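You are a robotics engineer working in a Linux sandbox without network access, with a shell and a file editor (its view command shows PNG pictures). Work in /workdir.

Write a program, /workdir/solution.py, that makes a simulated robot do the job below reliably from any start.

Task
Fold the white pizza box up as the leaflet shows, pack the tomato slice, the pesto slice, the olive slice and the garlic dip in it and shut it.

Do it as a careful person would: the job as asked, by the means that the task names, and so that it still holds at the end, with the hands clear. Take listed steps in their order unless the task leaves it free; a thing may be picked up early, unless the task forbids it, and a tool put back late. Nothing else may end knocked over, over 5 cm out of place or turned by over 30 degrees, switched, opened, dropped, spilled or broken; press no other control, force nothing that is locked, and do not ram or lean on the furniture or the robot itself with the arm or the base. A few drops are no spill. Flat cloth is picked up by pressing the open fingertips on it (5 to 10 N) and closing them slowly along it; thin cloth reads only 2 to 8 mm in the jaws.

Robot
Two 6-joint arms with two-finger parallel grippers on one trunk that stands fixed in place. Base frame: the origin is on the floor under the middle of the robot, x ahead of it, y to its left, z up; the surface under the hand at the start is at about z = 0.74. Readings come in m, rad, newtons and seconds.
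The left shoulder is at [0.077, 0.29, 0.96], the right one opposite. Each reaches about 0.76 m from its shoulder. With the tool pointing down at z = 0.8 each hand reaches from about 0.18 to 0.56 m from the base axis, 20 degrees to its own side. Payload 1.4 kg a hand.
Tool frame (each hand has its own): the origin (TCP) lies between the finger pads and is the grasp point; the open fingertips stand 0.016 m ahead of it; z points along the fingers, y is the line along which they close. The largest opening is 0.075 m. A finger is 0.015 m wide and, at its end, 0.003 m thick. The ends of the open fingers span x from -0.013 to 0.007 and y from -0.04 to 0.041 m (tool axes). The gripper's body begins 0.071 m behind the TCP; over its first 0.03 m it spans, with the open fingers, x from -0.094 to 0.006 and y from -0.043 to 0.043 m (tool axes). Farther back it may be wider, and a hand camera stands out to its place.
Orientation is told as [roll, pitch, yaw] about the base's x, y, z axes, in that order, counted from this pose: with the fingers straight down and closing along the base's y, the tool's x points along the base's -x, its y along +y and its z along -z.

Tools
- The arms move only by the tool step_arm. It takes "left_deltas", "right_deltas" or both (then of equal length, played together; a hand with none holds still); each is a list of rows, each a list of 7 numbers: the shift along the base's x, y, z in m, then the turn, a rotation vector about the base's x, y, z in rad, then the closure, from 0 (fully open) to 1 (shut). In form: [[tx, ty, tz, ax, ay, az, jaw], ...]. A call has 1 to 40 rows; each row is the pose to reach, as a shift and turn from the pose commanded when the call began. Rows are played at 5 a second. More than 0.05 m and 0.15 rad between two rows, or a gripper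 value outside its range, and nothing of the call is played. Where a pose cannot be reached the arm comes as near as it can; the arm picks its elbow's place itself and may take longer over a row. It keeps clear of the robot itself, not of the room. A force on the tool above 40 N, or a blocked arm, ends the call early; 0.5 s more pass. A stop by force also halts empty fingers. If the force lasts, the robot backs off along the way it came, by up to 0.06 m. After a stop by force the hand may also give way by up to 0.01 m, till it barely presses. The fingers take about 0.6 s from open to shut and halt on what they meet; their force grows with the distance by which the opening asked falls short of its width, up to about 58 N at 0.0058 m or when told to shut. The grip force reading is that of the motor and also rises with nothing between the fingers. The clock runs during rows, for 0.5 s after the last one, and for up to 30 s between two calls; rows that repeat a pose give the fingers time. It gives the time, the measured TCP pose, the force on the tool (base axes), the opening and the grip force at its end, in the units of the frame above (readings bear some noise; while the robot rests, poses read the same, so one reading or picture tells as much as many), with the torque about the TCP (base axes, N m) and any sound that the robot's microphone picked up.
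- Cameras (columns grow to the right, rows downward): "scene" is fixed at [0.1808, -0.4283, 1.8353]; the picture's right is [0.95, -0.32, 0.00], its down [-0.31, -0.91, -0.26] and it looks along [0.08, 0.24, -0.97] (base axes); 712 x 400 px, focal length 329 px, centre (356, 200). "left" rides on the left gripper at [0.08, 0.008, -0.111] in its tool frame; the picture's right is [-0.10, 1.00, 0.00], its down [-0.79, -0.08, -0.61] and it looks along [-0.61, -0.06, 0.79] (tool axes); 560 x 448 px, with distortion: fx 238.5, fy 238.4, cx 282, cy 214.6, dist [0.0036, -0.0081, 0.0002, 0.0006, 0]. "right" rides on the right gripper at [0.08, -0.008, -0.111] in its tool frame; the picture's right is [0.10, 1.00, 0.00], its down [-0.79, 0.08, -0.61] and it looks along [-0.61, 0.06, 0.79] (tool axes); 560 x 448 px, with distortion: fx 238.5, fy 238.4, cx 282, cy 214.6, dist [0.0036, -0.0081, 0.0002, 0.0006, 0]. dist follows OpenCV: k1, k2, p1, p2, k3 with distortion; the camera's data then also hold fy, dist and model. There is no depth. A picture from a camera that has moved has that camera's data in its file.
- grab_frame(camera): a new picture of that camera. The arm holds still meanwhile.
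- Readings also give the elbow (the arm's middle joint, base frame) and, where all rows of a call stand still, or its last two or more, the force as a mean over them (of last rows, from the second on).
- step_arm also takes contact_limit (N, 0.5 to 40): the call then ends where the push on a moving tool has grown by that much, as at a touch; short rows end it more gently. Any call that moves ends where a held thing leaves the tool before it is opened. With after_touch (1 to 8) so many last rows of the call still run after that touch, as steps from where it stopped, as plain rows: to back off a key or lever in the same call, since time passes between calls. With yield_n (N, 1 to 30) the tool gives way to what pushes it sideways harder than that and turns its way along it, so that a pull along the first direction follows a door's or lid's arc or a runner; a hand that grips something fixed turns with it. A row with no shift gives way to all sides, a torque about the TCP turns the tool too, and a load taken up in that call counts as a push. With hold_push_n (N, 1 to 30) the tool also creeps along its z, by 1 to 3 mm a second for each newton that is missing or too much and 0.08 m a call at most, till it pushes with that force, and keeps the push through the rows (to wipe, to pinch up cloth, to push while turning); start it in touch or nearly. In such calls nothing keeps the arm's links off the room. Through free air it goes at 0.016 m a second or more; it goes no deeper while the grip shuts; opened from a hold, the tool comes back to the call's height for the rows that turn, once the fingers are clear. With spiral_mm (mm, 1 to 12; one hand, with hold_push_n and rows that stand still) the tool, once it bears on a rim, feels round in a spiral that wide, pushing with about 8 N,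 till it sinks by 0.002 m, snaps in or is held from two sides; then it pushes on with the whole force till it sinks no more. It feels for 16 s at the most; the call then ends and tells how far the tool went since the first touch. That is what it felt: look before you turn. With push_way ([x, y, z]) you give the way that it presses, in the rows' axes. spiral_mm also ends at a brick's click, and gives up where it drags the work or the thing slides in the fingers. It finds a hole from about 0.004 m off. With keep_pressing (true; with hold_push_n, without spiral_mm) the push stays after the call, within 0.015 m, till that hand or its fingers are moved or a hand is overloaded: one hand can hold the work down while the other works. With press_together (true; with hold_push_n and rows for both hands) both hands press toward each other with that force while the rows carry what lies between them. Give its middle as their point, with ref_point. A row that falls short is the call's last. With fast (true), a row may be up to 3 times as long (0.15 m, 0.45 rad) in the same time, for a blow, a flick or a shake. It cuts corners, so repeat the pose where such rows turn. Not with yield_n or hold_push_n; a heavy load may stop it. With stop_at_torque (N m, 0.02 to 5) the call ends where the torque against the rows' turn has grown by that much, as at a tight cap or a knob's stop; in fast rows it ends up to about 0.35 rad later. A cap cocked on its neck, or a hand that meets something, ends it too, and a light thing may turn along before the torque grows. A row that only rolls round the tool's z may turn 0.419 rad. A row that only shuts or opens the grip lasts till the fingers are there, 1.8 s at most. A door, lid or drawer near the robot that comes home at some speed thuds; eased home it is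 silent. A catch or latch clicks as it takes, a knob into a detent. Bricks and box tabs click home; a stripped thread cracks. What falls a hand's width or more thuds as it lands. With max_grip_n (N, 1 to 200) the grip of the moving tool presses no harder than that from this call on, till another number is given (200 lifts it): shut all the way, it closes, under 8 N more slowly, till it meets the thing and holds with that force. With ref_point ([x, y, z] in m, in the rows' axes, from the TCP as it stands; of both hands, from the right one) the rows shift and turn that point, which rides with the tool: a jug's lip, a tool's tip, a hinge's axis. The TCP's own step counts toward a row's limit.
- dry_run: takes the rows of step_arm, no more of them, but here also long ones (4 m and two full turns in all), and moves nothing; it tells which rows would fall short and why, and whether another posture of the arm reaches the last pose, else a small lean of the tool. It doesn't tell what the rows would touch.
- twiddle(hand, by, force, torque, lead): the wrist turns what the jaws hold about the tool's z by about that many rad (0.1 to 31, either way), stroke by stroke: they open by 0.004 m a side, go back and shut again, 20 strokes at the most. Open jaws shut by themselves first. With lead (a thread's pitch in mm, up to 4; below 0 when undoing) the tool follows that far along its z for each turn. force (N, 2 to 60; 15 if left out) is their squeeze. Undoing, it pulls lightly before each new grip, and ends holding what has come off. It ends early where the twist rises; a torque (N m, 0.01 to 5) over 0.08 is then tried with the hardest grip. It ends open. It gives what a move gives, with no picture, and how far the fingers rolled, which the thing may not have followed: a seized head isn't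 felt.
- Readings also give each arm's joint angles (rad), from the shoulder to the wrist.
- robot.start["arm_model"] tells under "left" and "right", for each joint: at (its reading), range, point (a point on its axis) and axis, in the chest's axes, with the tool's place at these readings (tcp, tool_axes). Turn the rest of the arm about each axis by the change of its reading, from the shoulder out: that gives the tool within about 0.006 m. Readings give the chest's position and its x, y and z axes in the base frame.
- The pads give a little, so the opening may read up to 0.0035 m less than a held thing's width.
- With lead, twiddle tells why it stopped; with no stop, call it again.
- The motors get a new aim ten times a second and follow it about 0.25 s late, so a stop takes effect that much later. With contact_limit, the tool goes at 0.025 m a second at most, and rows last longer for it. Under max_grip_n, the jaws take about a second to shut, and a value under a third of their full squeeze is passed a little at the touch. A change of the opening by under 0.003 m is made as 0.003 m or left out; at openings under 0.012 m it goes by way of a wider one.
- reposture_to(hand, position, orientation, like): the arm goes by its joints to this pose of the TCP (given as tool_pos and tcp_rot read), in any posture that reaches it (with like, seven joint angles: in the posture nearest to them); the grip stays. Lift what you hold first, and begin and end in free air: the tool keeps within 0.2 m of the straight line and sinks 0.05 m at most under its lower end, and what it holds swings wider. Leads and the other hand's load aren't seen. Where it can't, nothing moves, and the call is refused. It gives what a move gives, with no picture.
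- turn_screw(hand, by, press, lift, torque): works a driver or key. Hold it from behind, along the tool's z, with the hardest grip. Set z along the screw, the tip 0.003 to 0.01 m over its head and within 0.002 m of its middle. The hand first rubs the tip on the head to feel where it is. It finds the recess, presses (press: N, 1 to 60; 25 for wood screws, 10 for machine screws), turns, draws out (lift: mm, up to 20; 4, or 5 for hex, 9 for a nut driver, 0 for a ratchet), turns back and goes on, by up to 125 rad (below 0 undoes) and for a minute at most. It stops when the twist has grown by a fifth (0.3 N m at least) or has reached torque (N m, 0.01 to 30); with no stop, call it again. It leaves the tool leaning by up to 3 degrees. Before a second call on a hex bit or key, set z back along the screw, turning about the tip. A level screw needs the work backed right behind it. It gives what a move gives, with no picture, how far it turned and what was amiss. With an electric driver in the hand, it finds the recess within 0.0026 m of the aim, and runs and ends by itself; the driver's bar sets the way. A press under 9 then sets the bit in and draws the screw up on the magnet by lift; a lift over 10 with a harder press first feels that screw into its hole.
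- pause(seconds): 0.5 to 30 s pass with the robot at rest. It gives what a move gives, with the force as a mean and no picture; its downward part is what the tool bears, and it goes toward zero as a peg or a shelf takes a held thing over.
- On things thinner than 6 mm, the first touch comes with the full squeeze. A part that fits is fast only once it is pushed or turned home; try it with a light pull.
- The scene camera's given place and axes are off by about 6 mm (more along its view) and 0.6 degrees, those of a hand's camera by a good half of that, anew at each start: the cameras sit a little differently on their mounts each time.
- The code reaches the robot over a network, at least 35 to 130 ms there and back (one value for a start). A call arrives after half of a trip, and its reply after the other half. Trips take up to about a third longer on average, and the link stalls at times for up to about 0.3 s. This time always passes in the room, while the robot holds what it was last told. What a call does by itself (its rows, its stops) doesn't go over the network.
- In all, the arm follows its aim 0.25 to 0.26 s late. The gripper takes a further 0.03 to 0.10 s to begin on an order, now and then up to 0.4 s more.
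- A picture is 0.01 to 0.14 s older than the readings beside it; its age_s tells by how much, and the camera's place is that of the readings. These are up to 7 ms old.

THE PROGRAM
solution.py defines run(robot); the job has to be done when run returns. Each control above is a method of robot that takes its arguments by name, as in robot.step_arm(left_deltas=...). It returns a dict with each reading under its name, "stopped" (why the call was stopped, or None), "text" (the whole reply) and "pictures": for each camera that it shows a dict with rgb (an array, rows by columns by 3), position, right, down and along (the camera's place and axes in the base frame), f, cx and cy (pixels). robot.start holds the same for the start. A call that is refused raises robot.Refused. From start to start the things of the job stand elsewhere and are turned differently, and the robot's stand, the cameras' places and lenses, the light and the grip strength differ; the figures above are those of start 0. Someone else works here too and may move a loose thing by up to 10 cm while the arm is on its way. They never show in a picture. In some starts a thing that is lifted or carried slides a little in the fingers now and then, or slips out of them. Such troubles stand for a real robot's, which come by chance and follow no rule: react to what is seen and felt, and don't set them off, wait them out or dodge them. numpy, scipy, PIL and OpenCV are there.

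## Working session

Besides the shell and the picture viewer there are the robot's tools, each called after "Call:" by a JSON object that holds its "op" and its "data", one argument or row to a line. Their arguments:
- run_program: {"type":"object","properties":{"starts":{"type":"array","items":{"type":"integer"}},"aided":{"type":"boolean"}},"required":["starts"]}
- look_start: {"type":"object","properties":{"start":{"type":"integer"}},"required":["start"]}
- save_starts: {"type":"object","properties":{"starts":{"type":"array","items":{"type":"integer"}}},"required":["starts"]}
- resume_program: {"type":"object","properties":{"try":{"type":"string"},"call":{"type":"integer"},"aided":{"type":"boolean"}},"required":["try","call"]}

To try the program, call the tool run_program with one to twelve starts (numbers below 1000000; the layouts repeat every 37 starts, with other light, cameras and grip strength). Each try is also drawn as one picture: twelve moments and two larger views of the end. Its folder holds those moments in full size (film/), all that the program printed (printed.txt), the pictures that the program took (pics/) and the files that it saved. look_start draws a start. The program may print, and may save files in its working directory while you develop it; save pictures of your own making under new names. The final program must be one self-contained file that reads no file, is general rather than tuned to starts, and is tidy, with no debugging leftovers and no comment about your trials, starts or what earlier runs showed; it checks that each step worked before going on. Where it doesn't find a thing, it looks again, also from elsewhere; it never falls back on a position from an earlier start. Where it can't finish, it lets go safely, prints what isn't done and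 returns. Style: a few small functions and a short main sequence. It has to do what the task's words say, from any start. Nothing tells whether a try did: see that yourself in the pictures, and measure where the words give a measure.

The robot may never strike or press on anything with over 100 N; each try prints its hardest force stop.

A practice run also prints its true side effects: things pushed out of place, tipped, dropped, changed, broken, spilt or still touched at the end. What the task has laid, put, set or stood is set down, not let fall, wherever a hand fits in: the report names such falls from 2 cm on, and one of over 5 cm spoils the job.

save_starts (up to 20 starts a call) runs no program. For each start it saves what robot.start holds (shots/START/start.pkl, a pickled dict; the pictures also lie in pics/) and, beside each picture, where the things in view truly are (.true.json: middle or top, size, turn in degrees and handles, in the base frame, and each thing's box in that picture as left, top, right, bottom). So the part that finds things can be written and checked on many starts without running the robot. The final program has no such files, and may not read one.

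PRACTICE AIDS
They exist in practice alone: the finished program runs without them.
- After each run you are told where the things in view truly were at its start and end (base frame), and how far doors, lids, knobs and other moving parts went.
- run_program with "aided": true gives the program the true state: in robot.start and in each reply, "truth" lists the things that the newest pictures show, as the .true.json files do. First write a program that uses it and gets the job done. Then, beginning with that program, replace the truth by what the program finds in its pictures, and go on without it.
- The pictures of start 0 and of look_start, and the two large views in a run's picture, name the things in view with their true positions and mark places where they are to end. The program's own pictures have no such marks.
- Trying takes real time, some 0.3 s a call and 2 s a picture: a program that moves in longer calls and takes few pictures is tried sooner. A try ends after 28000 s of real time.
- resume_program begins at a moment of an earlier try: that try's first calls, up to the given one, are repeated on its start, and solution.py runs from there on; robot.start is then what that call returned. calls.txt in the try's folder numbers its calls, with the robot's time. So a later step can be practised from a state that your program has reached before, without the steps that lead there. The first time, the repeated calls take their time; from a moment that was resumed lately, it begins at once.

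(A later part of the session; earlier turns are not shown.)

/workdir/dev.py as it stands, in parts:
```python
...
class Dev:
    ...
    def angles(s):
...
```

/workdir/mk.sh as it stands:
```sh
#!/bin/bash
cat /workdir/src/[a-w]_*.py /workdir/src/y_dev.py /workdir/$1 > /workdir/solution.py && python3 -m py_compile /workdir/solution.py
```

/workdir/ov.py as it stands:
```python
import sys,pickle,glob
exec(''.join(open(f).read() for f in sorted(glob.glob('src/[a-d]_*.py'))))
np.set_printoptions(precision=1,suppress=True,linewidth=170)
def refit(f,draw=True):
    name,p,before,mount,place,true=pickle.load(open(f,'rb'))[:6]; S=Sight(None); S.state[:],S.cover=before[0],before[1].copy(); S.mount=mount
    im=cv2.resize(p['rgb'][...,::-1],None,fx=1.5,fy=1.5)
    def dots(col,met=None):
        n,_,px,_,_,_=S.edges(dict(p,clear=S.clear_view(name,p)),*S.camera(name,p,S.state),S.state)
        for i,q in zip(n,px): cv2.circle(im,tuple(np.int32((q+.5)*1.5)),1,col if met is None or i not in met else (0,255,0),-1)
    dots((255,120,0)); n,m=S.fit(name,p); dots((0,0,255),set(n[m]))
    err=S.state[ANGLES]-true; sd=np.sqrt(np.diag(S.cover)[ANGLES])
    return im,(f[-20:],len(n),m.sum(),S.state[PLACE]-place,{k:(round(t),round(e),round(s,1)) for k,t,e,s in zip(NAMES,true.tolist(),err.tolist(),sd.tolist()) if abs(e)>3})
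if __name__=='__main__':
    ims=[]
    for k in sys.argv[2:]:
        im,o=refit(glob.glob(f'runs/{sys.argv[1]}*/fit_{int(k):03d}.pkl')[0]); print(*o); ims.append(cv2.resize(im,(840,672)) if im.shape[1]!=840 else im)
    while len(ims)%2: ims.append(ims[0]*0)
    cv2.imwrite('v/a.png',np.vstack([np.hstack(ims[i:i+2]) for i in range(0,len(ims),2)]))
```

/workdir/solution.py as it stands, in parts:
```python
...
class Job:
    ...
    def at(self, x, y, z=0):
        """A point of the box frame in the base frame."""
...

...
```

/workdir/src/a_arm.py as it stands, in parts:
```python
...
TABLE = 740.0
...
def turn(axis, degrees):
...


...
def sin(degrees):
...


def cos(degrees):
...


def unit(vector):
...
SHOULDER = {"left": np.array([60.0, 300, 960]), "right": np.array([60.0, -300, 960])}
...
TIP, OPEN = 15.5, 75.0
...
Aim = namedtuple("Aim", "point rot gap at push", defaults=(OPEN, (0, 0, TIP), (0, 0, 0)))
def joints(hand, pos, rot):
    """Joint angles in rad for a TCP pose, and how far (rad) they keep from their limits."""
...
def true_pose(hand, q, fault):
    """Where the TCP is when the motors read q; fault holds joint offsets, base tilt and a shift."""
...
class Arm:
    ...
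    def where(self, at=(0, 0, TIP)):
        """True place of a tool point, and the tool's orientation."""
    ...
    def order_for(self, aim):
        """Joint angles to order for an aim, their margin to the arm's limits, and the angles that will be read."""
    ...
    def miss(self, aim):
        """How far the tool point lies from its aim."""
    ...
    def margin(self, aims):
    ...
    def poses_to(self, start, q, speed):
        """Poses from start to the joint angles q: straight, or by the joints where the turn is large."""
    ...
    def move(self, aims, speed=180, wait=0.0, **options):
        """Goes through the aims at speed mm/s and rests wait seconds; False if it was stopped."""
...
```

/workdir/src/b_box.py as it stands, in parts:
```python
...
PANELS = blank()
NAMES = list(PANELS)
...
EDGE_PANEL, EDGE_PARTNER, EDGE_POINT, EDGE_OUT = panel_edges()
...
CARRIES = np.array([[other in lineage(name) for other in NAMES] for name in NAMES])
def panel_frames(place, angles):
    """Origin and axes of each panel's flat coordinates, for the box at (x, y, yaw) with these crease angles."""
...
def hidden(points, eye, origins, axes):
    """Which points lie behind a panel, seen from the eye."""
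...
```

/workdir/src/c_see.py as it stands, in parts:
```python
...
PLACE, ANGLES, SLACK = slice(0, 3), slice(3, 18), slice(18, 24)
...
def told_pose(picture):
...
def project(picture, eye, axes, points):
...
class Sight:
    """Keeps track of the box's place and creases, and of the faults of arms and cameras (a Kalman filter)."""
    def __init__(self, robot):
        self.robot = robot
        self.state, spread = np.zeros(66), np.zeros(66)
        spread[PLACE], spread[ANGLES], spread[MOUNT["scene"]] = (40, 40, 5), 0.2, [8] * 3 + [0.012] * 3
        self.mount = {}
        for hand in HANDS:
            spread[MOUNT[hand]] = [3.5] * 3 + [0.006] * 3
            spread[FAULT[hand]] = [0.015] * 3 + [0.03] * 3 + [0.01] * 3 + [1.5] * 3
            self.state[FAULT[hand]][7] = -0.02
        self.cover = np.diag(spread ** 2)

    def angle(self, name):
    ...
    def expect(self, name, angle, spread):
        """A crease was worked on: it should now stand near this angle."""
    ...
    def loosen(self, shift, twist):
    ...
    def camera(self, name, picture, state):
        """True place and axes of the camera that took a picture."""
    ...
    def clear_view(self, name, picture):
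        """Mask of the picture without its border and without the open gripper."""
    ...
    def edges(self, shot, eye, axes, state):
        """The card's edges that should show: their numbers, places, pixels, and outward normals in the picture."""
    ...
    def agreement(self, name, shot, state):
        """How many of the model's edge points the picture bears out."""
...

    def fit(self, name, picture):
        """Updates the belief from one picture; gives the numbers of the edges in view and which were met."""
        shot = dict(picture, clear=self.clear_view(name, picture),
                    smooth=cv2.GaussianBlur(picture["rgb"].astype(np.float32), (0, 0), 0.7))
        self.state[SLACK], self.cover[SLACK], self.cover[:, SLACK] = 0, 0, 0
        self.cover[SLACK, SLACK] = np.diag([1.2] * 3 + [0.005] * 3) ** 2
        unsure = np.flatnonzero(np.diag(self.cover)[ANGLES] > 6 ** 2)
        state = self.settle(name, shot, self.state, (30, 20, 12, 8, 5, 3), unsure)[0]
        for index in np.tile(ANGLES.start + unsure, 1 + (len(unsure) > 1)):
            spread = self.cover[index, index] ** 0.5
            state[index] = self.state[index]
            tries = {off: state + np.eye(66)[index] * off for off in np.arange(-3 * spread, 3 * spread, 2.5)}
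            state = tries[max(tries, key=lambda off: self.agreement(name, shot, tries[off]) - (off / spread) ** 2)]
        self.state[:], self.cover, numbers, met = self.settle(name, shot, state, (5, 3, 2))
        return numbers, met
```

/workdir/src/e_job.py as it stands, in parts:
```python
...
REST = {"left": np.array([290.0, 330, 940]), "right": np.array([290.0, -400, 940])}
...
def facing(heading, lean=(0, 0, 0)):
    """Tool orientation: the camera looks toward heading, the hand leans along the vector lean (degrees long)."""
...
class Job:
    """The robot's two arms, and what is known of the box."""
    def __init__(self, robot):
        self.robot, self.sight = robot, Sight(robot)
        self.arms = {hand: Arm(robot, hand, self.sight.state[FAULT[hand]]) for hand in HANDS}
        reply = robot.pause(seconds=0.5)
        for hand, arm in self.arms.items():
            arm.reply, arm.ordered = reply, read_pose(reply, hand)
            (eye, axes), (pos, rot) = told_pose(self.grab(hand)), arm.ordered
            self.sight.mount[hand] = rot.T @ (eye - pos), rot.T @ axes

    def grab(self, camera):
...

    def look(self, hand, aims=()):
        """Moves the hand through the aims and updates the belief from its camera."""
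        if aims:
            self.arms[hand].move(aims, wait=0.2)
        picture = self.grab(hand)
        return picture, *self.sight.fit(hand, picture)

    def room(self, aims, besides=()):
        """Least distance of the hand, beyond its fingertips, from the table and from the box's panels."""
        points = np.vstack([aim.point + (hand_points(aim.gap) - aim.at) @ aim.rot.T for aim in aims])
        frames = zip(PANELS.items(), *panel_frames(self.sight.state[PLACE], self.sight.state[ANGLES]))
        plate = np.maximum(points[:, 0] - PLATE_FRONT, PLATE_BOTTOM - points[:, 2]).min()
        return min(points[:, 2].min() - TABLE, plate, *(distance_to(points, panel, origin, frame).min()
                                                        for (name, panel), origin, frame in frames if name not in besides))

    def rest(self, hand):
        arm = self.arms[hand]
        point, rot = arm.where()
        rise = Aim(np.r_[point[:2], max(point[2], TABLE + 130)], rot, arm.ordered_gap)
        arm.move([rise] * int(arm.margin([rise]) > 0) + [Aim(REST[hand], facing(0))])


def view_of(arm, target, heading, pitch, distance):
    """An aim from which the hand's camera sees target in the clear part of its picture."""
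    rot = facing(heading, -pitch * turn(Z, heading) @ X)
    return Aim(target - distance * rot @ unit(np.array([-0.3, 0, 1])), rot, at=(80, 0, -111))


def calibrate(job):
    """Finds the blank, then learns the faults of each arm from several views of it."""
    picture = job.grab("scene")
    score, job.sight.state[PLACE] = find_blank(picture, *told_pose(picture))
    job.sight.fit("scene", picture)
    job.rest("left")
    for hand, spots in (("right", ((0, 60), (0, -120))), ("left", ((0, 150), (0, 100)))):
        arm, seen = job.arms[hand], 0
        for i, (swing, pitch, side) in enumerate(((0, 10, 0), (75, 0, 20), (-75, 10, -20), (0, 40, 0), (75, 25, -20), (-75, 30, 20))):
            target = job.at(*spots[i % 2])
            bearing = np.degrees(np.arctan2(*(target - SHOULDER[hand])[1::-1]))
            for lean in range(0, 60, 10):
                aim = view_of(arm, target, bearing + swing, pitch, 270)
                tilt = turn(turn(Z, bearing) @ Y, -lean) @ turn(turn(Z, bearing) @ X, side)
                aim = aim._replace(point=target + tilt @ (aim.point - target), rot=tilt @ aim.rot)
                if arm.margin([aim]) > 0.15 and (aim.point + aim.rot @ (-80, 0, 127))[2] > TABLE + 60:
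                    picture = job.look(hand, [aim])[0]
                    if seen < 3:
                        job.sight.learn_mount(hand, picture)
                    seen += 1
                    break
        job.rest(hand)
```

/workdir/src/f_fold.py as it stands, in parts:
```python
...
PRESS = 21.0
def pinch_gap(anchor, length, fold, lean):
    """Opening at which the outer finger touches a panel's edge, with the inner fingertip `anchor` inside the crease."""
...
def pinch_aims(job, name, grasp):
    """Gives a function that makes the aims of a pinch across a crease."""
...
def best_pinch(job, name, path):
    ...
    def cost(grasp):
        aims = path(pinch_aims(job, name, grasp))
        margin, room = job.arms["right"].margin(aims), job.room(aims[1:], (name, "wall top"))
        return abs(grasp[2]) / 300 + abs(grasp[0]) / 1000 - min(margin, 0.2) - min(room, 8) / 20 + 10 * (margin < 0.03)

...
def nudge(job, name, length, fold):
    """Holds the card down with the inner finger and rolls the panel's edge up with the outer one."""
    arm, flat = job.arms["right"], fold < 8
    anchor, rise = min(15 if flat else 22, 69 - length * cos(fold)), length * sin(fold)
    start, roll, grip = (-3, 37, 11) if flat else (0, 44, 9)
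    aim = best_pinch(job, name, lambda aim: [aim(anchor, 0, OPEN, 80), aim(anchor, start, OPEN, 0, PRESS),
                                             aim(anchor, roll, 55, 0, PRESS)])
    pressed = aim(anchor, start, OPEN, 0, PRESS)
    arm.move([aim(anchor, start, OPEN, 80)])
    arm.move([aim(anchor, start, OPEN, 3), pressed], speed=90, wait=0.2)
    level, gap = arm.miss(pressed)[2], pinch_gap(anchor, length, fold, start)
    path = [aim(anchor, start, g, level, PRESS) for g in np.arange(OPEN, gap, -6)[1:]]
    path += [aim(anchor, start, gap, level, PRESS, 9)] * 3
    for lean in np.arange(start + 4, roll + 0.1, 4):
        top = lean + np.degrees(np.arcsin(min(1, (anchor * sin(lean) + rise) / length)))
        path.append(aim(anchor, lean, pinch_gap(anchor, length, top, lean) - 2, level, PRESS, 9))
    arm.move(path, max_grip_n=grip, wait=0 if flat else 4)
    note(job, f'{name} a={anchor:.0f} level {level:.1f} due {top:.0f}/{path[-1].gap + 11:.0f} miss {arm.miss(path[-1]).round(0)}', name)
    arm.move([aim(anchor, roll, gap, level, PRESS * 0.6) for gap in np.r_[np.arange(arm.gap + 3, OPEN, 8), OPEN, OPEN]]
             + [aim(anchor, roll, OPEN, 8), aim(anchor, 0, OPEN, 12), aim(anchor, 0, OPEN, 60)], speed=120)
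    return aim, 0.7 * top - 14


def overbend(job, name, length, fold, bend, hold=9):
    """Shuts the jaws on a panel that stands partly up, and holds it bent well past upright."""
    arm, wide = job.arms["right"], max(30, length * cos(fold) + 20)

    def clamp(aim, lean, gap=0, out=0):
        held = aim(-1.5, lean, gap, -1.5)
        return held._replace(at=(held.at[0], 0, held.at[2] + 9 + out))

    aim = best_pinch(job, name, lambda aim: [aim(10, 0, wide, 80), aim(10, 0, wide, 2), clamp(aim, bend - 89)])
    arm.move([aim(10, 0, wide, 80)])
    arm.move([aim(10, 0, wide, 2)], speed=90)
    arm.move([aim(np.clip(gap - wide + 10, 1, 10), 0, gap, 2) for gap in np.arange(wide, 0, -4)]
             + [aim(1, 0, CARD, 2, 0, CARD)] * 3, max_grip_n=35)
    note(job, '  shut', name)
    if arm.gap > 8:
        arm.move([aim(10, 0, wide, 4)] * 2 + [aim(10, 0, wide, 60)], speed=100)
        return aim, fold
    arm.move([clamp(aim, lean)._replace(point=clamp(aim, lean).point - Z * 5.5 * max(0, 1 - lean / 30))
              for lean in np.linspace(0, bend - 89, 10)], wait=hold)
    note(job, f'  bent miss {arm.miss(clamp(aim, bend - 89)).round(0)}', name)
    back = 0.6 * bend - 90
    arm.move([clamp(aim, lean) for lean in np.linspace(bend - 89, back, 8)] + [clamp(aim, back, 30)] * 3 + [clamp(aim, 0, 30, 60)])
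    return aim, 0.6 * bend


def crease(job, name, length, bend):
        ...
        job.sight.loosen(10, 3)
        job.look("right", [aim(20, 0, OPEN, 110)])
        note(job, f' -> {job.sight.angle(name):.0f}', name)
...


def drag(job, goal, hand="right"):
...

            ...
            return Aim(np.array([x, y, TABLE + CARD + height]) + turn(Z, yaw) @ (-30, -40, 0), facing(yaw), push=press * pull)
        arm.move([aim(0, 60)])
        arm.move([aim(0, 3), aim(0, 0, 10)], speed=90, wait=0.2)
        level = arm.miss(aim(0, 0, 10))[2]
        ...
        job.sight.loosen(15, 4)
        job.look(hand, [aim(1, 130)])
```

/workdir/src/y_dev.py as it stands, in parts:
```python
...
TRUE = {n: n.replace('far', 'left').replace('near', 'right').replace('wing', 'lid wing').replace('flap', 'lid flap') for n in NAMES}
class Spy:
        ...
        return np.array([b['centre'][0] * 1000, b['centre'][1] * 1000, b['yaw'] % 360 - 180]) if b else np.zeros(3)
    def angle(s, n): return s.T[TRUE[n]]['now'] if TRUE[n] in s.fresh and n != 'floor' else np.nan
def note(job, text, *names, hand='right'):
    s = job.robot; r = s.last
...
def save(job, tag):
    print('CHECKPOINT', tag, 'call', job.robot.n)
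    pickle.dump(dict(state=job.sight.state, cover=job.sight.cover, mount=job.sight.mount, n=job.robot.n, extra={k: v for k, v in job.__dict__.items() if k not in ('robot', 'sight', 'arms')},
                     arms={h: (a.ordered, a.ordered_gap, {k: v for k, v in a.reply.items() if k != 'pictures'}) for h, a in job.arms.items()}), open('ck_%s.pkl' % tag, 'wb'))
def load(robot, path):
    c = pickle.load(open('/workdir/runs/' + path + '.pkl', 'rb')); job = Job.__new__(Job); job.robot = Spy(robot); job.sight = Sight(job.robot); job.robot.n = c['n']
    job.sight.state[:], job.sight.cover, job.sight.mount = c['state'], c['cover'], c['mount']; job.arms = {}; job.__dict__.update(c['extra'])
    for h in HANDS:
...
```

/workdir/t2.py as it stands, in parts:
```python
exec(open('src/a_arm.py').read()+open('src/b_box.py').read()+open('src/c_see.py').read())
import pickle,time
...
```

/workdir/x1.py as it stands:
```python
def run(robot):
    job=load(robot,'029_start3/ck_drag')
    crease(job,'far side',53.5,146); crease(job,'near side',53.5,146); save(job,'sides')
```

```bash
cd /workdir && python3 - <<'E'
import re
s=open('src/c_see.py').read()
old=s[s.index('    def fit(self, name, picture):'):]
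new='''    def fit(self, name, pictures):
        """Updates the belief from pictures of one camera; gives the numbers of the edges in view and which were met."""
        shots = [dict(picture, clear=self.clear_view(name, picture),
                      smooth=cv2.GaussianBlur(picture["rgb"].astype(np.float32), (0, 0), 0.7)) for picture in pictures]
        unsure = np.flatnonzero(np.diag(self.cover)[ANGLES] > 4 ** 2)
        self.new_slack()
        states = np.array([self.settle(name, shot, self.state, (30, 20, 12, 8, 5, 3), unsure)[0] for shot in shots])
        for index in np.tile(ANGLES.start + unsure, 1 + (len(unsure) > 1)):
            spread = self.cover[index, index] ** 0.5

            def merit(off):
                states[:, index] = self.state[index] + off
                return sum(self.agreement(name, *pair) for pair in zip(shots, states)) - (off / spread) ** 2
            merit(max(np.arange(-3.5 * spread, 3.5 * spread, 2.5), key=merit))
        found = []
        for shot, state in zip(shots, states):
            self.new_slack()
            self.state[:], self.cover, *edges = self.settle(name, shot, state, (5, 3, 2))
            found.append(edges)
        return np.concatenate(found, 1) if len(found) == 1 else np.hstack(found)

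    def new_slack(self):
        self.state[SLACK], self.cover[SLACK], self.cover[:, SLACK] = 0, 0, 0
        self.cover[SLACK, SLACK] = np.diag([1.2] * 3 + [0.005] * 3) ** 2

    def telling(self, lens, eye, axes, names):
        """For each named crease and some wrong angles of it: how many edge points a picture would show elsewhere."""
        numbers, points, pixels, normals, origins, frames = self.edges(lens, eye, axes, self.state)
        rays = points + 3 * np.einsum("nij,nj->ni", frames[EDGE_PANEL[numbers]], EDGE_OUT[numbers]) - eye
        worth = 1 - 0.7 * hidden(eye + rays * (TABLE - eye[2]) / rays[:, 2:], eye, origins, frames)
        counts = []
        for name in names:
            origin, frame = origins[NAMES.index(name)], frames[NAMES.index(name)]
            pivot, axis = origin + frame @ [*PANELS[name].hinge, 0], frame @ np.cross([*PANELS[name].out, 0], Z)
            for off in (-25, -7, 7, 25):
                moved = project(lens, eye, axes, pivot + (points - pivot) @ turn(axis, -off)) - pixels
                counts.append(np.minimum(np.sum(moved * normals, 1) ** 2 / 25, 1) @ (worth * CARRIES[EDGE_PANEL[numbers], NAMES.index(name)]))
        return np.array(counts + [worth @ (abs(normals[:, k]) > 0.7) / 3 for k in (0, 1)])
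'''
s=s.replace(old,new).replace("return np.concatenate(found, 1) if len(found) == 1 else np.hstack(found)","return np.hstack(found)")
s=s.replace("        self.mount = {}\n","        self.mount, self.lens = {}, {}\n")
open('src/c_see.py','w').write(s)

s=open('src/e_job.py').read()
s=s.replace('''            (eye, axes), (pos, rot) = told_pose(self.grab(hand)), arm.ordered
            self.sight.mount[hand] = rot.T @ (eye - pos), rot.T @ axes
''','''            picture = self.grab(hand)
            (eye, axes), (pos, rot) = told_pose(picture), arm.ordered
            self.sight.mount[hand] = rot.T @ (eye - pos), rot.T @ axes
            self.sight.lens[hand] = dict(picture, clear=self.sight.clear_view(hand, picture))
''')
old=s[s.index('    def look(self, hand, aims=()):'):s.index('    def room(')]
new='''    def snap(self, hand, aim):
        self.travel(hand, aim, wait=0.2)
        return self.grab(hand)

    def views(self, hand, target):
        """Aims in reach and in free air from which the hand's camera sees target."""
        arm, bearing = self.arms[hand], np.degrees(np.arctan2(*(target - SHOULDER[hand])[1::-1]))
        aims = [view_of(target, bearing + swing, pitch, side, distance) for swing in (-90, -45, 0, 45, 90)
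                for pitch in (-15, 5, 25, 45) for side in (-30, 0, 30) for distance in (250, 310)]
        return [aim for aim in aims if arm.margin([aim]) > 0.12 and self.room([aim]) > 35]

    def look(self, hand, names=(), count=2):
        """Updates the belief from the views that tell most about the named creases."""
        origins, frames = panel_frames(self.sight.state[PLACE], self.sight.state[ANGLES])
        target = np.mean([origins[i] + frames[i] @ [*PANELS[NAMES[i]].corners.mean(0), 0]
                          for i in map(NAMES.index, names or ["floor"])], 0)
        aims = self.views(hand, target)
        told = np.array([self.sight.telling(self.sight.lens[hand], aim.point, aim.rot @ self.sight.mount[hand][1], names)
                         for aim in aims])
        known, pictures = 0, []
        for _ in range(count):
            best = np.argmin(np.sum(1 / (known + told + 2), 1))
            known = known + told[best]
            told[[np.linalg.norm(aim.point - aims[best].point) < 90 for aim in aims]] = 0
            pictures.append(self.snap(hand, aims[best]))
        return self.sight.fit(hand, pictures)

    def travel(self, hand, aim, **options):
        """Brings the hand through free air to an aim, by the lowest way that is clear of the box."""
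        arm = self.arms[hand]
        here = Aim(*arm.where(), arm.ordered_gap)
        tip = aim.point + aim.rot @ np.subtract(here.at, aim.at)
        there = aim._replace(point=tip, at=here.at, push=here.push)

        def room(way):
            poses = [arm.ordered]
            for stop in way:
                poses += arm.poses_to(poses[-1], arm.order_for(stop)[0], 180)
            poses = [true_pose(hand, joints(hand, *pose)[0], arm.fault) for pose in poses]
            return self.room([Aim(*pose, max(here.gap, aim.gap), (0, 0, 0)) for pose in poses])

        def raised(stop, height):
            return stop._replace(point=np.r_[stop.point[:2], max(stop.point[2], TABLE + height)])

        ways = [[there]] + [[raised(here, height), raised(there, height), there] for height in (100, 150, 220, 300)]
        ways = [way for way in ways if arm.margin(way) > 0] or ways[:1]
        enough = min(25, self.room([here]) - 2, self.room([there]) - 2)
        return arm.move(max(ways, key=lambda way: min(room(way), enough)), **options)

'''
s=s.replace(old,new)
old=s[s.index('    def rest(self, hand):'):s.index('def calibrate(job):')]
new='''    def rest(self, hand):
        self.travel(hand, Aim(REST[hand], facing(0)))


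def view_of(target, heading, pitch, side, distance):
    """An aim from which a hand's camera sees target in the clear part of its picture."""
    rot = facing(heading, turn(Z, heading) @ (-pitch, side, 0))
    return Aim(target - distance * rot @ unit(np.array([-0.3, 0, 1])), rot, at=(80, 0, -111))


'''
s=s.replace(old,new)
s=s.replace('job.sight.fit("scene", picture)','job.sight.fit("scene", [picture])')
s=s.replace("aim = view_of(arm, target, bearing + swing, pitch, 270)","aim = view_of(target, bearing + swing, pitch, 0, 270)")
s=s.replace("picture = job.look(hand, [aim])[0]\n","picture = job.snap(hand, aim)\n                    job.sight.fit(hand, [picture])\n")
open('src/e_job.py','w').write(s)

s=open('src/f_fold.py').read()
s=s.replace('job.look("right", [aim(20, 0, OPEN, 110)])','''for ear in NAMES:
            if PANELS[ear].parent == name and "ear" in ear and fold >= 41:
                job.sight.expect(ear, -4, 3.5)
        job.look("right", [name])''')
s=s.replace('job.look(hand, [aim(1, 130)])','job.look(hand)')
s=s.replace("    arm.move([aim(anchor, start, OPEN, 80)])\n",'    job.travel("right", aim(anchor, start, OPEN, 70))\n').replace("    arm.move([aim(10, 0, wide, 80)])\n",'    job.travel("right", aim(10, 0, wide, 80))\n').replace("        arm.move([aim(0, 60)])\n",'        job.travel(hand, aim(0, 60))\n')
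open('src/f_fold.py','w').write(s)

s=open('src/y_dev.py').read()
s=s.replace("def fit(self, name, picture):","def fit(self, name, picture):").replace("mount=job.sight.mount,","mount=job.sight.mount, lens=job.sight.lens,").replace("job.arms = {}; job.__dict__","job.sight.lens = c['lens']; job.arms = {}; job.__dict__")
s=s.replace("    def angle(s, n): return s.T[TRUE[n]]['now'] if TRUE[n] in s.fresh and n != 'floor' else np.nan","    def angle(s, n): return s.T[TRUE[n]]['now'] if TRUE[n] in s.fresh and n != 'floor' else np.nan\n    def angles(s): return {n: round(s.angle(n)) for n in NAMES if abs(s.angle(n)) > 2}")
open('src/y_dev.py','w').write(s)

open('ov.py','w').write('''import sys,pickle,glob
exec(''.join(open(f).read() for f in sorted(glob.glob('src/[a-d]_*.py'))))
np.set_printoptions(precision=1,suppress=True,linewidth=170)
def refit(f,draw=True):
    name,ps,before,mount,place,true=pickle.load(open(f,'rb'))[:6]; S=Sight(None); S.state[:],S.cover=before[0],before[1].copy(); S.mount=mount
    ims=[cv2.resize(p['rgb'][...,::-1],None,fx=1.25,fy=1.25) for p in ps]
    fine=[]; _s=S.settle
    def settle(name,shot,state,reaches,ignored=()):
        r=_s(name,shot,state,reaches,ignored)
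        if reaches[0]<10: fine.append((shot,)+r)
        return r
    S.settle=settle; n,m=S.fit(name,ps)
    for im,(shot,state,_,nn,mm) in zip(ims,fine[-len(ps):]):
        k,_,px,_,_,_=S.edges(shot,*S.camera(name,shot,state),state); met=set(nn[mm])
        for i,q in zip(k,px): cv2.circle(im,tuple(np.int32((q+.5)*1.25)),1,(0,255,0) if i in met else (0,0,255),-1)
    err=S.state[ANGLES]-true; sd=np.sqrt(np.diag(S.cover)[ANGLES])
    return ims,(f[-20:],len(n),m.sum(),S.state[PLACE]-place,{k:(round(t),round(e),round(s,1)) for k,t,e,s in zip(NAMES,true.tolist(),err.tolist(),sd.tolist()) if abs(e)>3})
if __name__=='__main__':
    ims=[]
    for k in sys.argv[2:]:
        im,o=refit(glob.glob(f'runs/{sys.argv[1]}*/fit_{int(k):03d}.pkl')[0]); print(*o); ims+=[cv2.resize(i,(700,560)) for i in im]
    while len(ims)%2: ims.append(ims[0]*0)
    cv2.imwrite('v/a.png',np.vstack([np.hstack(ims[i:i+2]) for i in range(0,len(ims),2)]))
''')
open('x1.py','w').write('''def run(robot):
    job=Job(Spy(robot)); calibrate(job); drag(job,np.array([375,-150,-5.])); save(job,'drag')
    crease(job,'far side',53.5,146); crease(job,'near side',53.5,146); save(job,'sides')
    crease(job,'inner wall',50.5,146); save(job,'inner')
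''')
E
./mk.sh x1.py; grep -n "top_view" src/*.py | head
```

```text
src/d_find.py:3:def top_view(picture, eye, axes, corner, size, cell, height=TABLE):
src/d_find.py:24:    view, inside = top_view(picture, eye, axes, corner, (160, 260), cell)
```

```bash
cd /workdir && python3 - <<'E'
s=open('src/f_fold.py').read()
s=s.replace('(name, "wall top")','(name, "inner wall")')
open('src/f_fold.py','w').write(s)
open('x1.py','w').write('''def run(robot):
    job=Job(Spy(robot)); calibrate(job); drag(job,np.array([375,-150,-5.])); save(job,'drag')
    crease(job,'far side',53.5,146); crease(job,'near side',53.5,146); save(job,'sides')
    for k in range(3):
        a,b=job.sight.angle('wall top'),job.sight.angle('inner wall')
        e=7*np.array([cos(a),sin(a)])+50.5*np.array([cos(a+b),sin(a+b)]); fold=np.degrees(np.arctan2(e[1],e[0]))
        aim,due=nudge(job,'wall top',np.hypot(*e),fold)
        job.sight.expect('wall top',due*.7,10); job.sight.expect('inner wall',due*.3,10); job.sight.loosen(10,3); job.look('right',['inner wall'])
        print(job.robot.angles(), job.sight.state[ANGLES][:4]); save(job,'inner%d'%k)
''')
E
./mk.sh x1.py
```

```text
(no output)
```

Call:
{"op": "run_program", "data": {
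  "starts": [8],
  "aided": true
}}

```text
start 8: the program crashed; ended at 393 s after 132 calls; force stops 4, the hardest at 46 N; side effects: none; picture: runs/031_start8/film.png
truly, at the start (base frame, m): white pizza box middle [0.399, -0.154, 0.741], turned -171.0 degrees; tomato slice middle [0.366, 0.359, 0.749], turned 42.0 degrees; white pizza box inside top [0.399, -0.156, 0.743], turned -171.0 degrees; pesto slice middle [0.314, 0.171, 0.749], turned 22.0 degrees; olive slice middle [0.558, 0.223, 0.749], turned 63.0 degrees; garlic dip middle [0.426, 0.245, 0.751], turned -50.0 degrees; white pizza box right front ear middle [0.263, -0.052, 0.741], turned to -0.0 degrees (shut 90.0, open 0.0); white pizza box front wall middle [0.38, -0.032, 0.741], turned to -0.0 degrees (shut 90.0, open 0.0); white pizza box wall top middle [0.375, -0.003, 0.741], turned to -0.0 degrees (shut 90.0, open 0.0); white pizza box right side middle [0.282, -0.173, 0.741], turned to 0.0 degrees (shut 90.0, open 0.0); white pizza box inner wall middle [0.371, 0.026, 0.741], turned to -0.0 degrees (shut 90.0, open 0.0); white pizza box left front ear middle [0.497, -0.015, 0.741], turned to -0.0 degrees (shut 90.0, open 0.0); white pizza box left side middle [0.516, -0.136, 0.741], turned to 0.0 degrees (shut 90.0, open 0.0); white pizza box right back ear middle [0.302, -0.294, 0.741], turned to 0.0 degrees (shut 90.0, open 0.0); white pizza box back wall middle [0.418, -0.276, 0.741], turned to -0.0 degrees (shut 90.0, open 0.0); white pizza box left back ear middle [0.535, -0.257, 0.741], turned to 0.0 degrees (shut 90.0, open 0.0)
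truly, at the end (base frame, m): white pizza box middle [0.3, -0.167, 0.741], turned -171.0 degrees; tomato slice middle [0.366, 0.359, 0.749], turned 42.0 degrees; white pizza box inside top [0.301, -0.169, 0.743], turned -171.0 degrees; pesto slice middle [0.314, 0.171, 0.749], turned 22.0 degrees; olive slice middle [0.558, 0.223, 0.749], turned 63.0 degrees; garlic dip middle [0.426, 0.245, 0.751], turned -50.0 degrees; white pizza box left side middle [0.416, -0.148, 0.747], turned to 11.0 degrees (shut 90.0, open 0.0); white pizza box left back ear middle [0.436, -0.269, 0.747], turned to 1.1 degrees (shut 90.0, open 0.0); white pizza box left front ear middle [0.396, -0.027, 0.747], turned to 1.0 degrees (shut 90.0, open 0.0); white pizza box back wall middle [0.32, -0.289, 0.742], turned to 0.1 degrees (shut 90.0, open 0.0); white pizza box front wall middle [0.28, -0.045, 0.742], turned to 0.1 degrees (shut 90.0, open 0.0); white pizza box wall top middle [0.275, -0.016, 0.742], turned to -0.0 degrees (shut 90.0, open 0.0); leaflet middle [0.696, -0.247, 0.873], turned -90.0 degrees; white pizza box left lid wing middle [0.447, -0.391, 0.742], turned to 1.0 degrees (shut 90.0, open 0.0); white pizza box inner wall middle [0.27, 0.013, 0.742], turned to -0.0 degrees (shut 90.0, open 0.0); white pizza box right side middle [0.184, -0.186, 0.742], turned to 0.3 degrees (shut 90.0, open 0.0)
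truly, parts that move: white pizza box right front ear turns from 90 (shut) to 0 (open) degrees: -0 at the start, -0 to 0.3 on the way, 0.3 at the end; white pizza box front wall turns from 90 (shut) to 0 (open) degrees: -0 at the start, -0 to 0.5 on the way, 0.1 at the end; white pizza box wall top turns from 90 (shut) to 0 (open) degrees: -0 at the start, -0 to -0 on the way, -0 at the end; white pizza box right side turns from 90 (shut) to 0 (open) degrees: 0 at the start, 0 to 0.3 on the way, 0.3 at the end; white pizza box inner wall turns from 90 (shut) to 0 (open) degrees: -0 at the start, -0 to -0 on the way, -0 at the end; white pizza box left front ear turns from 90 (shut) to 0 (open) degrees: -0 at the start, -0 to 1 on the way, 1 at the end; white pizza box left side turns from 90 (shut) to 0 (open) degrees: 0 at the start, 0 to 24.4 on the way, 11 at the end; white pizza box right back ear turns from 90 (shut) to 0 (open) degrees: 0 at the start, 0 to 0.3 on the way, 0.3 at the end
 0) 0.29 10.9
far side a=15 level -0.5 due 46/65 miss [ 2. -2. -1.] | 11.0 gap 56/0 F [ 6  1 15] box [ 368. -149.    5.] 
 -> 10 | 11.0 gap 75/0 F [0 0 0] box [ 367. -150.    5.] 
   grasp (0, 1, 0) 0.3 9.2
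   ! 85 stopped in row 17 (right hand): the held thing left the tool; the commanded pose is now the measured one
far side a=16 level -0.3 due 67/62 miss [ 9. -0.  5.] | 22.4 gap 51/0 F [-1 -1  6] box [ 351. -152.    5.] 
 -> 23 | 22.4 gap 75/0 F [ 1  0 -1] box [ 347. -153.    5.] 
   grasp (0, 1, 0) 0.3 9.2
   ! 95 stopped in row 9 (right hand): the force on the tool passed its limit at 44 N (the readings are from after the
far side a=20 level -2.3 due 84/56 miss [14.  3. 17.] | 24.4 gap 66/0 F [ 0 -1 12] box [ 345. -152.    6.] 
 -> 24 | 22.5 gap 75/0 F [-4  0  0] box [ 338. -155.    6.] 
   grasp (0, 1, 0) 0.31 9.2
far side a=20 level -1.1 due 86/55 miss [-2. -5. -5.] | 11.3 gap 44/0 F [-2 -4 32] box [ 339. -155.    6.] 
 -> 15 | 11.4 gap 75/0 F [0 1 1] box [ 330. -157.    7.] 
   grasp (0, 1, 0) 0.32 9.2
   ! 111 stopped in row 12 (right hand): the force on the tool passed its limit at 46 N (the readings are from after th
far side a=17 level -0.7 due 73/60 miss [14.  2. 10.] | 11.2 gap 54/0 F [-1  0  6] box [ 332. -156.    7.] 
 -> 15 | 11.3 gap 75/0 F [0 0 0] box [ 320. -160.    8.] 
   grasp (0, 1, 0) 0.33 9.2
   ! 119 stopped in row 11 (right hand): the force on the tool passed its limit at 44 N (the readings are from after th
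far side a=17 level 0.8 due 72/60 miss [13.  2.  9.] | 11.1 gap 53/0 F [ 0 -1  8] box [ 322. -158.    8.] 
 -> 15 | 11.3 gap 75/0 F [-1 -1 -1] box [ 307. -163.    9.] 
   grasp (0, 1, 0) 0.34 9.2
   ! 126 stopped in row 7 (right hand): the force on the tool passed its limit at 41 N (the readings are from after the
far side a=17 level 8.5 due 73/60 miss [-16. -12. -12.] | 11.0 gap 48/0 F [ 2  0 20] box [ 300. -167.    9.] 
 -> 14 | 11.0 gap 75/0 F [1 0 0] box [ 300. -167.    9.] 
Traceback (most recent call last):
  File "solution.py", line 863, in run
    crease(job,'far side',53.5,146); crease(job,'near side',53.5,146); save(job,'sides')
    ~~~~~~^^^^^^^^^^^^^^^^^^^^^^^^^
  File "solution.py", line 792, in crease
    raise Failed(f"the {name} does not stay up")
<run_path>.Failed: the far side does not stay up
```

```bash
cd /workdir; head -20 runs/031_start8/printed.txt; cat runs/031_start8/calls.txt | sed -n 28,100p | cut -c1-150
```

```text
drag level -0.5 miss [10.  -1.3 -1.2] | gap 75/0 F [ 7 -2 13] box [ 380. -148.    7.] 
drag level -0.8 miss [ 8.4 -2.  -0.5] | gap 75/0 F [ 6 -3 15] box [ 377. -149.    6.] 
drag level -0.9 miss [ 6.7 -2.3 -0.6] | gap 75/0 F [ 5  0 14] box [ 375. -149.    5.] 
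drag level -0.8 miss [ 6.7 -2.4 -0.3] | gap 75/0 F [ 5 -2 14] box [ 373. -149.    5.] 
drag level -0.9 miss [ 7.1 -2.4 -0.7] | gap 75/0 F [ 4 -3 17] box [ 372. -149.    5.] 
CHECKPOINT drag call 73
   grasp (0, 1, 0) 0.29 10.9
far side a=15 level -0.5 due 46/65 miss [ 2. -2. -1.] | 11.0 gap 56/0 F [ 6  1 15] box [ 368. -149.    5.] 
 -> 10 | 11.0 gap 75/0 F [0 0 0] box [ 367. -150.    5.] 
   grasp (0, 1, 0) 0.3 9.2
   ! 85 stopped in row 17 (right hand): the held thing left the tool; the commanded pose is now the measured one
far side a=16 level -0.3 due 67/62 miss [ 9. -0.  5.] | 22.4 gap 51/0 F [-1 -1  6] box [ 351. -152.    5.] 
 -> 23 | 22.4 gap 75/0 F [ 1  0 -1] box [ 347. -153.    5.] 
   grasp (0, 1, 0) 0.3 9.2
   ! 95 stopped in row 9 (right hand): the force on the tool passed its limit at 44 N (the readings are from after the
far side a=20 level -2.3 due 84/56 miss [14.  3. 17.] | 24.4 gap 66/0 F [ 0 -1 12] box [ 345. -152.    6.] 
 -> 24 | 22.5 gap 75/0 F [-4  0  0] box [ 338. -155.    6.] 
   grasp (0, 1, 0) 0.31 9.2
far side a=20 level -1.1 due 86/55 miss [-2. -5. -5.] | 11.3 gap 44/0 F [-2 -4 32] box [ 339. -155.    6.] 
 -> 15 | 11.4 gap 75/0 F [0 1 1] box [ 330. -157.    7.] 
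28 80.5 s grab_frame
29 87.5 s step_arm
30 87.6 s grab_frame
31 93.6 s step_arm
32 93.8 s grab_frame
33 100.2 s step_arm
34 103.9 s step_arm
35 105.8 s step_arm
36 108.0 s step_arm
37 109.5 s step_arm
38 111.8 s step_arm
39 111.9 s grab_frame
40 116.6 s step_arm
41 116.7 s grab_frame
42 121.1 s step_arm
43 122.9 s step_arm
44 125.2 s step_arm
45 126.6 s step_arm
46 128.9 s step_arm
47 129.0 s grab_frame
48 133.7 s step_arm
49 133.8 s grab_frame
50 138.1 s step_arm
51 139.9 s step_arm
52 142.1 s step_arm
53 143.6 s step_arm
54 145.8 s step_arm
55 146.0 s grab_frame
56 150.7 s step_arm
57 150.8 s grab_frame
58 155.1 s step_arm
59 156.9 s step_arm
60 159.2 s step_arm
61 160.6 s step_arm
62 162.9 s step_arm
63 163.1 s grab_frame
64 167.8 s step_arm
65 167.9 s grab_frame
66 172.2 s step_arm
67 174.0 s step_arm
68 176.3 s step_arm
69 177.7 s step_arm
70 180.0 s step_arm
71 180.2 s grab_frame
72 184.8 s step_arm
73 185.0 s grab_frame
74 187.0 s step_arm
75 189.1 s step_arm
76 192.5 s step_arm
77 196.5 s step_arm
78 205.5 s step_arm
79 208.3 s step_arm
80 208.5 s grab_frame
81 213.6 s step_arm
82 213.8 s grab_frame
83 222.2 s step_arm
84 224.2 s step_arm
85 228.5 s step_arm
86 232.9 s step_arm
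87 240.9 s step_arm
88 241.0 s grab_frame
89 249.8 s step_arm
90 251.0 s step_arm
91 251.1 s grab_frame
92 260.4 s step_arm
93 262.7 s step_arm
94 264.7 s step_arm
95 267.0 s step_arm
96 271.0 s step_arm
97 279.0 s step_arm
98 279.1 s grab_frame
99 285.2 s step_arm
100 285.3 s grab_frame
```

```bash
cd /workdir && cat > x2.py <<'E'
def slow(job, path, name, tag, every=2, **kw):
    arm=job.arms['right']
    for i in range(0,len(path),every):
        p=path[i:i+every]; arm.move(p, **kw)
        g=arm.gap; tips=[arm.where((0,s*(g/2+1.5),TIP))[0] for s in (1,-1)]
        loc=[(turn(Z,-job.yaw)@(t-job.at(0,0))).round(1) for t in tips]
        note(job, f'{tag}{i} cmdgap {p[-1].gap:.0f} tips {loc[0][[0,2]]} {loc[1][[0,2]]}', name)
def run(robot):
    job=load(robot,'031_start8/ck_drag'); name='far side'; length=53.5; arm=job.arms['right']
    aim=pinch_aims(job,name,(0,1,0))
    for fold,anchor,start,roll,grip in ((0,15,-3,37,11),(11,16,0,44,9)):
        rise=length*sin(fold)
        pressed = aim(anchor, start, OPEN, 0, PRESS)
        job.travel("right", aim(anchor, start, OPEN, 70))
        slow(job,[aim(anchor, start, OPEN, 3), pressed],name,'down',1,speed=90,wait=0.2)
        level, gap = arm.miss(pressed)[2], pinch_gap(anchor, length, fold, start)
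        path = [aim(anchor, start, g, level, PRESS) for g in np.arange(OPEN, gap, -6)[1:]]
        path += [aim(anchor, start, gap, level, PRESS, 9)] * 3
        slow(job,path,name,'shut',2,max_grip_n=grip); path=[]
        for lean in np.arange(start + 4, roll + 0.1, 4):
            top = lean + np.degrees(np.arcsin(min(1, (anchor * sin(lean) + rise) / length)))
            path.append(aim(anchor, lean, pinch_gap(anchor, length, top, lean) - 2, level, PRESS, 9))
        slow(job,path,name,'roll',1)
        arm.move([aim(anchor, roll, gap, level, PRESS * 0.6) for gap in np.r_[np.arange(arm.gap + 3, OPEN, 8), OPEN, OPEN]]
             + [aim(anchor, roll, OPEN, 8), aim(anchor, 0, OPEN, 12), aim(anchor, 0, OPEN, 60)], speed=120)
        note(job,'end',name)
        job.sight.state[PLACE]=job.robot.place(); aim=pinch_aims(job,name,(0,1,0))
E
./mk.sh x2.py
```

```text
(no output)
```

Call:
{"op": "resume_program", "data": {
  "try": "031_start8",
  "call": 73,
  "aided": true
}}

```text
start 8: the program ran to its end; ended at 228 s after 33 calls; force stops 1, the hardest at 40 N; side effects: none; picture: runs/032_start8/film.png
truly, at the start (base frame, m): white pizza box middle [0.399, -0.154, 0.741], turned -171.0 degrees; tomato slice middle [0.366, 0.359, 0.749], turned 42.0 degrees; white pizza box inside top [0.399, -0.156, 0.743], turned -171.0 degrees; pesto slice middle [0.314, 0.171, 0.749], turned 22.0 degrees; olive slice middle [0.558, 0.223, 0.749], turned 63.0 degrees; garlic dip middle [0.426, 0.245, 0.751], turned -50.0 degrees; white pizza box right front ear middle [0.263, -0.052, 0.741], turned to -0.0 degrees (shut 90.0, open 0.0); white pizza box front wall middle [0.38, -0.032, 0.741], turned to -0.0 degrees (shut 90.0, open 0.0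); white pizza box wall top middle [0.375, -0.003, 0.741], turned to -0.0 degrees (shut 90.0, open 0.0); white pizza box right side middle [0.282, -0.173, 0.741], turned to 0.0 degrees (shut 90.0, open 0.0); white pizza box inner wall middle [0.371, 0.026, 0.741], turned to -0.0 degrees (shut 90.0, open 0.0); white pizza box left front ear middle [0.497, -0.015, 0.741], turned to -0.0 degrees (shut 90.0, open 0.0); white pizza box left side middle [0.516, -0.136, 0.741], turned to 0.0 degrees (shut 90.0, open 0.0); white pizza box right back ear middle [0.302, -0.294, 0.741], turned to 0.0 degrees (shut 90.0, open 0.0); white pizza box back wall middle [0.418, -0.276, 0.741], turned to -0.0 degrees (shut 90.0, open 0.0); white pizza box left back ear middle [0.535, -0.257, 0.741], turned to 0.0 degrees (shut 90.0, open 0.0)
truly, at the end (base frame, m): white pizza box middle [0.349, -0.155, 0.741], turned -174.0 degrees; tomato slice middle [0.366, 0.359, 0.749], turned 42.0 degrees; white pizza box inside top [0.35, -0.156, 0.743], turned -174.0 degrees; pesto slice middle [0.314, 0.171, 0.749], turned 22.0 degrees; olive slice middle [0.558, 0.223, 0.749], turned 63.0 degrees; garlic dip middle [0.426, 0.245, 0.751], turned -50.0 degrees; white pizza box left side middle [0.467, -0.143, 0.745], turned to 7.3 degrees (shut 90.0, open 0.0); white pizza box left back ear middle [0.479, -0.265, 0.745], turned to 0.2 degrees (shut 90.0, open 0.0); white pizza box left front ear middle [0.455, -0.021, 0.745], turned to 0.0 degrees (shut 90.0, open 0.0); white pizza box back wall middle [0.361, -0.277, 0.741], turned to -0.0 degrees (shut 90.0, open 0.0); white pizza box front wall middle [0.338, -0.032, 0.742], turned to 0.2 degrees (shut 90.0, open 0.0); white pizza box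 wall top middle [0.335, -0.002, 0.742], turned to -0.1 degrees (shut 90.0, open 0.0); white pizza box inner wall middle [0.332, 0.027, 0.742], turned to -0.0 degrees (shut 90.0, open 0.0); white pizza box right side middle [0.232, -0.166, 0.742], turned to 0.2 degrees (shut 90.0, open 0.0); leaflet middle [0.696, -0.247, 0.873], turned -90.0 degrees; white pizza box left lid wing middle [0.48, -0.388, 0.742], turned to 0.1 degrees (shut 90.0, open 0.0)
truly, parts that move: white pizza box right front ear turns from 90 (shut) to 0 (open) degrees: -0 at the start, -0 to -0 on the way, 0 at the end; white pizza box front wall turns from 90 (shut) to 0 (open) degrees: -0 at the start, -0 to 0.3 on the way, 0.2 at the end; white pizza box wall top turns from 90 (shut) to 0 (open) degrees: -0 at the start, -0.1 to -0 on the way, -0.1 at the end; white pizza box right side turns from 90 (shut) to 0 (open) degrees: 0 at the start, 0 to 0.2 on the way, 0.2 at the end; white pizza box inner wall turns from 90 (shut) to 0 (open) degrees: -0 at the start, -0 to -0 on the way, -0 at the end; white pizza box left front ear turns from 90 (shut) to 0 (open) degrees: -0 at the start, -0 to -0 on the way, 0 at the end; white pizza box left side turns from 90 (shut) to 0 (open) degrees: 0 at the start, 0 to 23.6 on the way, 7.3 at the end; white pizza box right back ear turns from 90 (shut) to 0 (open) degrees: 0 at the start, 0 to 0.3 on the way, 0.3 at the end
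 7.7] [75.7 -2.3] | 15.1 gap 63/10 F [ 6  0 22] box [ 374. -148.    5.] 
roll3 cmdgap 57 tips [138.9  11.7] [75.2 -2.4] | 19.8 gap 62/8 F [ 7  0 20] box [ 374. -148.    5.] 
roll4 cmdgap 57 tips [134.2  14. ] [76.2 -2.7] | 5.6 gap 57/0 F [ 4  0 18] box [ 373. -148.    5.] 
roll5 cmdgap 56 tips [132.3  17.7] [76. -3.] | 5.6 gap 57/0 F [ 4  1 18] box [ 373. -148.    5.] 
roll6 cmdgap 56 tips [130.   20.9] [75.2 -3.6] | 5.6 gap 57/0 F [ 4  0 20] box [ 373. -148.    5.] 
roll7 cmdgap 55 tips [127.7  24.4] [74.7 -3.8] | 5.6 gap 57/0 F [ 7  0 18] box [ 373. -148.    5.] 
roll8 cmdgap 55 tips [119.9  24.6] [72. -4.] | 5.6 gap 53/0 F [ 4  1 16] box [ 371. -149.    5.] 
roll9 cmdgap 54 tips [116.8  27.5] [71.1 -4.3] | 5.6 gap 53/0 F [ 7  2 16] box [ 370. -149.    5.] 
end | 5.6 gap 75/0 F [4 2 0] box [ 367. -150.    5.] 
down0 cmdgap 75 tips [155.    8.4] [77.   8.1] | 5.6 gap 75/0 F [0 0 1] box [ 367. -150.    5.] 
down1 cmdgap 75 tips [155.8   0. ] [77.8 -0.4] | 5.1 gap 75/0 F [ 1  0 22] box [ 368. -151.    5.] 
shut0 cmdgap 60 tips [149.2  -1.2] [74.  -1.7] | 7.2 gap 72/9 F [ 5  0 23] box [ 367. -151.    5.] 
shut2 cmdgap 60 tips [149.1  -1.4] [73.9 -1.7] | 7.2 gap 72/8 F [ 4  1 23] box [ 367. -151.    5.] 
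roll0 cmdgap 58 tips [147.7   3.3] [73.  -1.9] | 11.2 gap 72/8 F [ 5  0 22] box [ 367. -151.    5.] 
roll1 cmdgap 57 tips [144.7   8.6] [73.6 -1.8] | 16.6 gap 69/8 F [ 5  0 20] box [ 366. -151.    5.] 
roll2 cmdgap 57 tips [141.4  12. ] [74.5 -2.1] | 20.5 gap 65/7 F [ 5  0 20] box [ 364. -152.    5.] 
roll3 cmdgap 56 tips [138.2  15.2] [75.3 -2.4] | 23.6 gap 62/6 F [ 4  0 18] box [ 363. -152.    5.] 
roll4 cmdgap 56 tips [132.4  17.3] [75.8 -2.7] | 7.3 gap 57/0 F [ 3  0 17] box [ 360. -153.    5.] 
roll5 cmdgap 55 tips [125.3  18.9] [73.7 -2.7] | 7.3 gap 53/0 F [ 6  1 14] box [ 358. -153.    5.] 
roll6 cmdgap 54 tips [122.5  21.9] [72.3 -3. ] | 7.3 gap 53/0 F [ 7  2 15] box [ 357. -153.    5.] 
roll7 cmdgap 53 tips [119.8  24.4] [71.6 -3.6] | 7.3 gap 53/0 F [ 7  0 14] box [ 357. -153.    5.] 
roll8 cmdgap 52 tips [116.2  27.6] [70.1 -3.8] | 7.3 gap 53/0 F [ 7  1 15] box [ 356. -153.    5.] 
roll9 cmdgap 51 tips [113.4  29.5] [69.3 -4.6] | 7.3 gap 53/0 F [ 6  0 16] box [ 355. -153.    5.] 
   ! 105 stopped in row 1 (right hand): the force on the tool passed its limit at 40 N (the readings are from after the
roll10 cmdgap 50 tips [119.1  37.6] [79.   3.7] | 7.3 gap 50/0 F [0 0 1] box [ 354. -154.    5.] 
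end | 7.3 gap 75/0 F [ 0  0 -1] box [ 349. -155.    6.]
```

```bash
cd /workdir; head -12 runs/032_start8/printed.txt
```

```text
down0 cmdgap 75 tips [155.2   2.8] [77.3  6.7] | 0.2 gap 75/0 F [0 0 1] box [ 371. -149.    5.] 
down1 cmdgap 75 tips [156.1  -4.1] [78.7 -1.1] | 0.2 gap 74/0 F [-5 -1 25] box [ 371. -149.    5.] 
shut0 cmdgap 59 tips [145.8  -5.6] [78.8 -1.8] | 0.1 gap 64/7 F [ 0 -1 24] box [ 374. -148.    5.] 
shut2 cmdgap 59 tips [145.7  -5.3] [79.3 -2. ] | 0.4 gap 64/14 F [ 6  1 22] box [ 374. -148.    5.] 
roll0 cmdgap 58 tips [144.   -1.2] [77.5 -2.1] | 5.1 gap 64/13 F [ 5  0 23] box [ 374. -148.    5.] 
roll1 cmdgap 57 tips [142.6   3.2] [76.6 -2. ] | 9.9 gap 63/12 F [ 6  0 20] box [ 374. -148.    5.] 
roll2 cmdgap 57 tips [140.8   7.7] [75.7 -2.3] | 15.1 gap 63/10 F [ 6  0 22] box [ 374. -148.    5.] 
roll3 cmdgap 57 tips [138.9  11.7] [75.2 -2.4] | 19.8 gap 62/8 F [ 7  0 20] box [ 374. -148.    5.] 
roll4 cmdgap 57 tips [134.2  14. ] [76.2 -2.7] | 5.6 gap 57/0 F [ 4  0 18] box [ 373. -148.    5.] 
roll5 cmdgap 56 tips [132.3  17.7] [76. -3.] | 5.6 gap 57/0 F [ 4  1 18] box [ 373. -148.    5.] 
roll6 cmdgap 56 tips [130.   20.9] [75.2 -3.6] | 5.6 gap 57/0 F [ 4  0 20] box [ 373. -148.    5.] 
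roll7 cmdgap 55 tips [127.7  24.4] [74.7 -3.8] | 5.6 gap 57/0 F [ 7  0 18] box [ 373. -148.    5.] 
```

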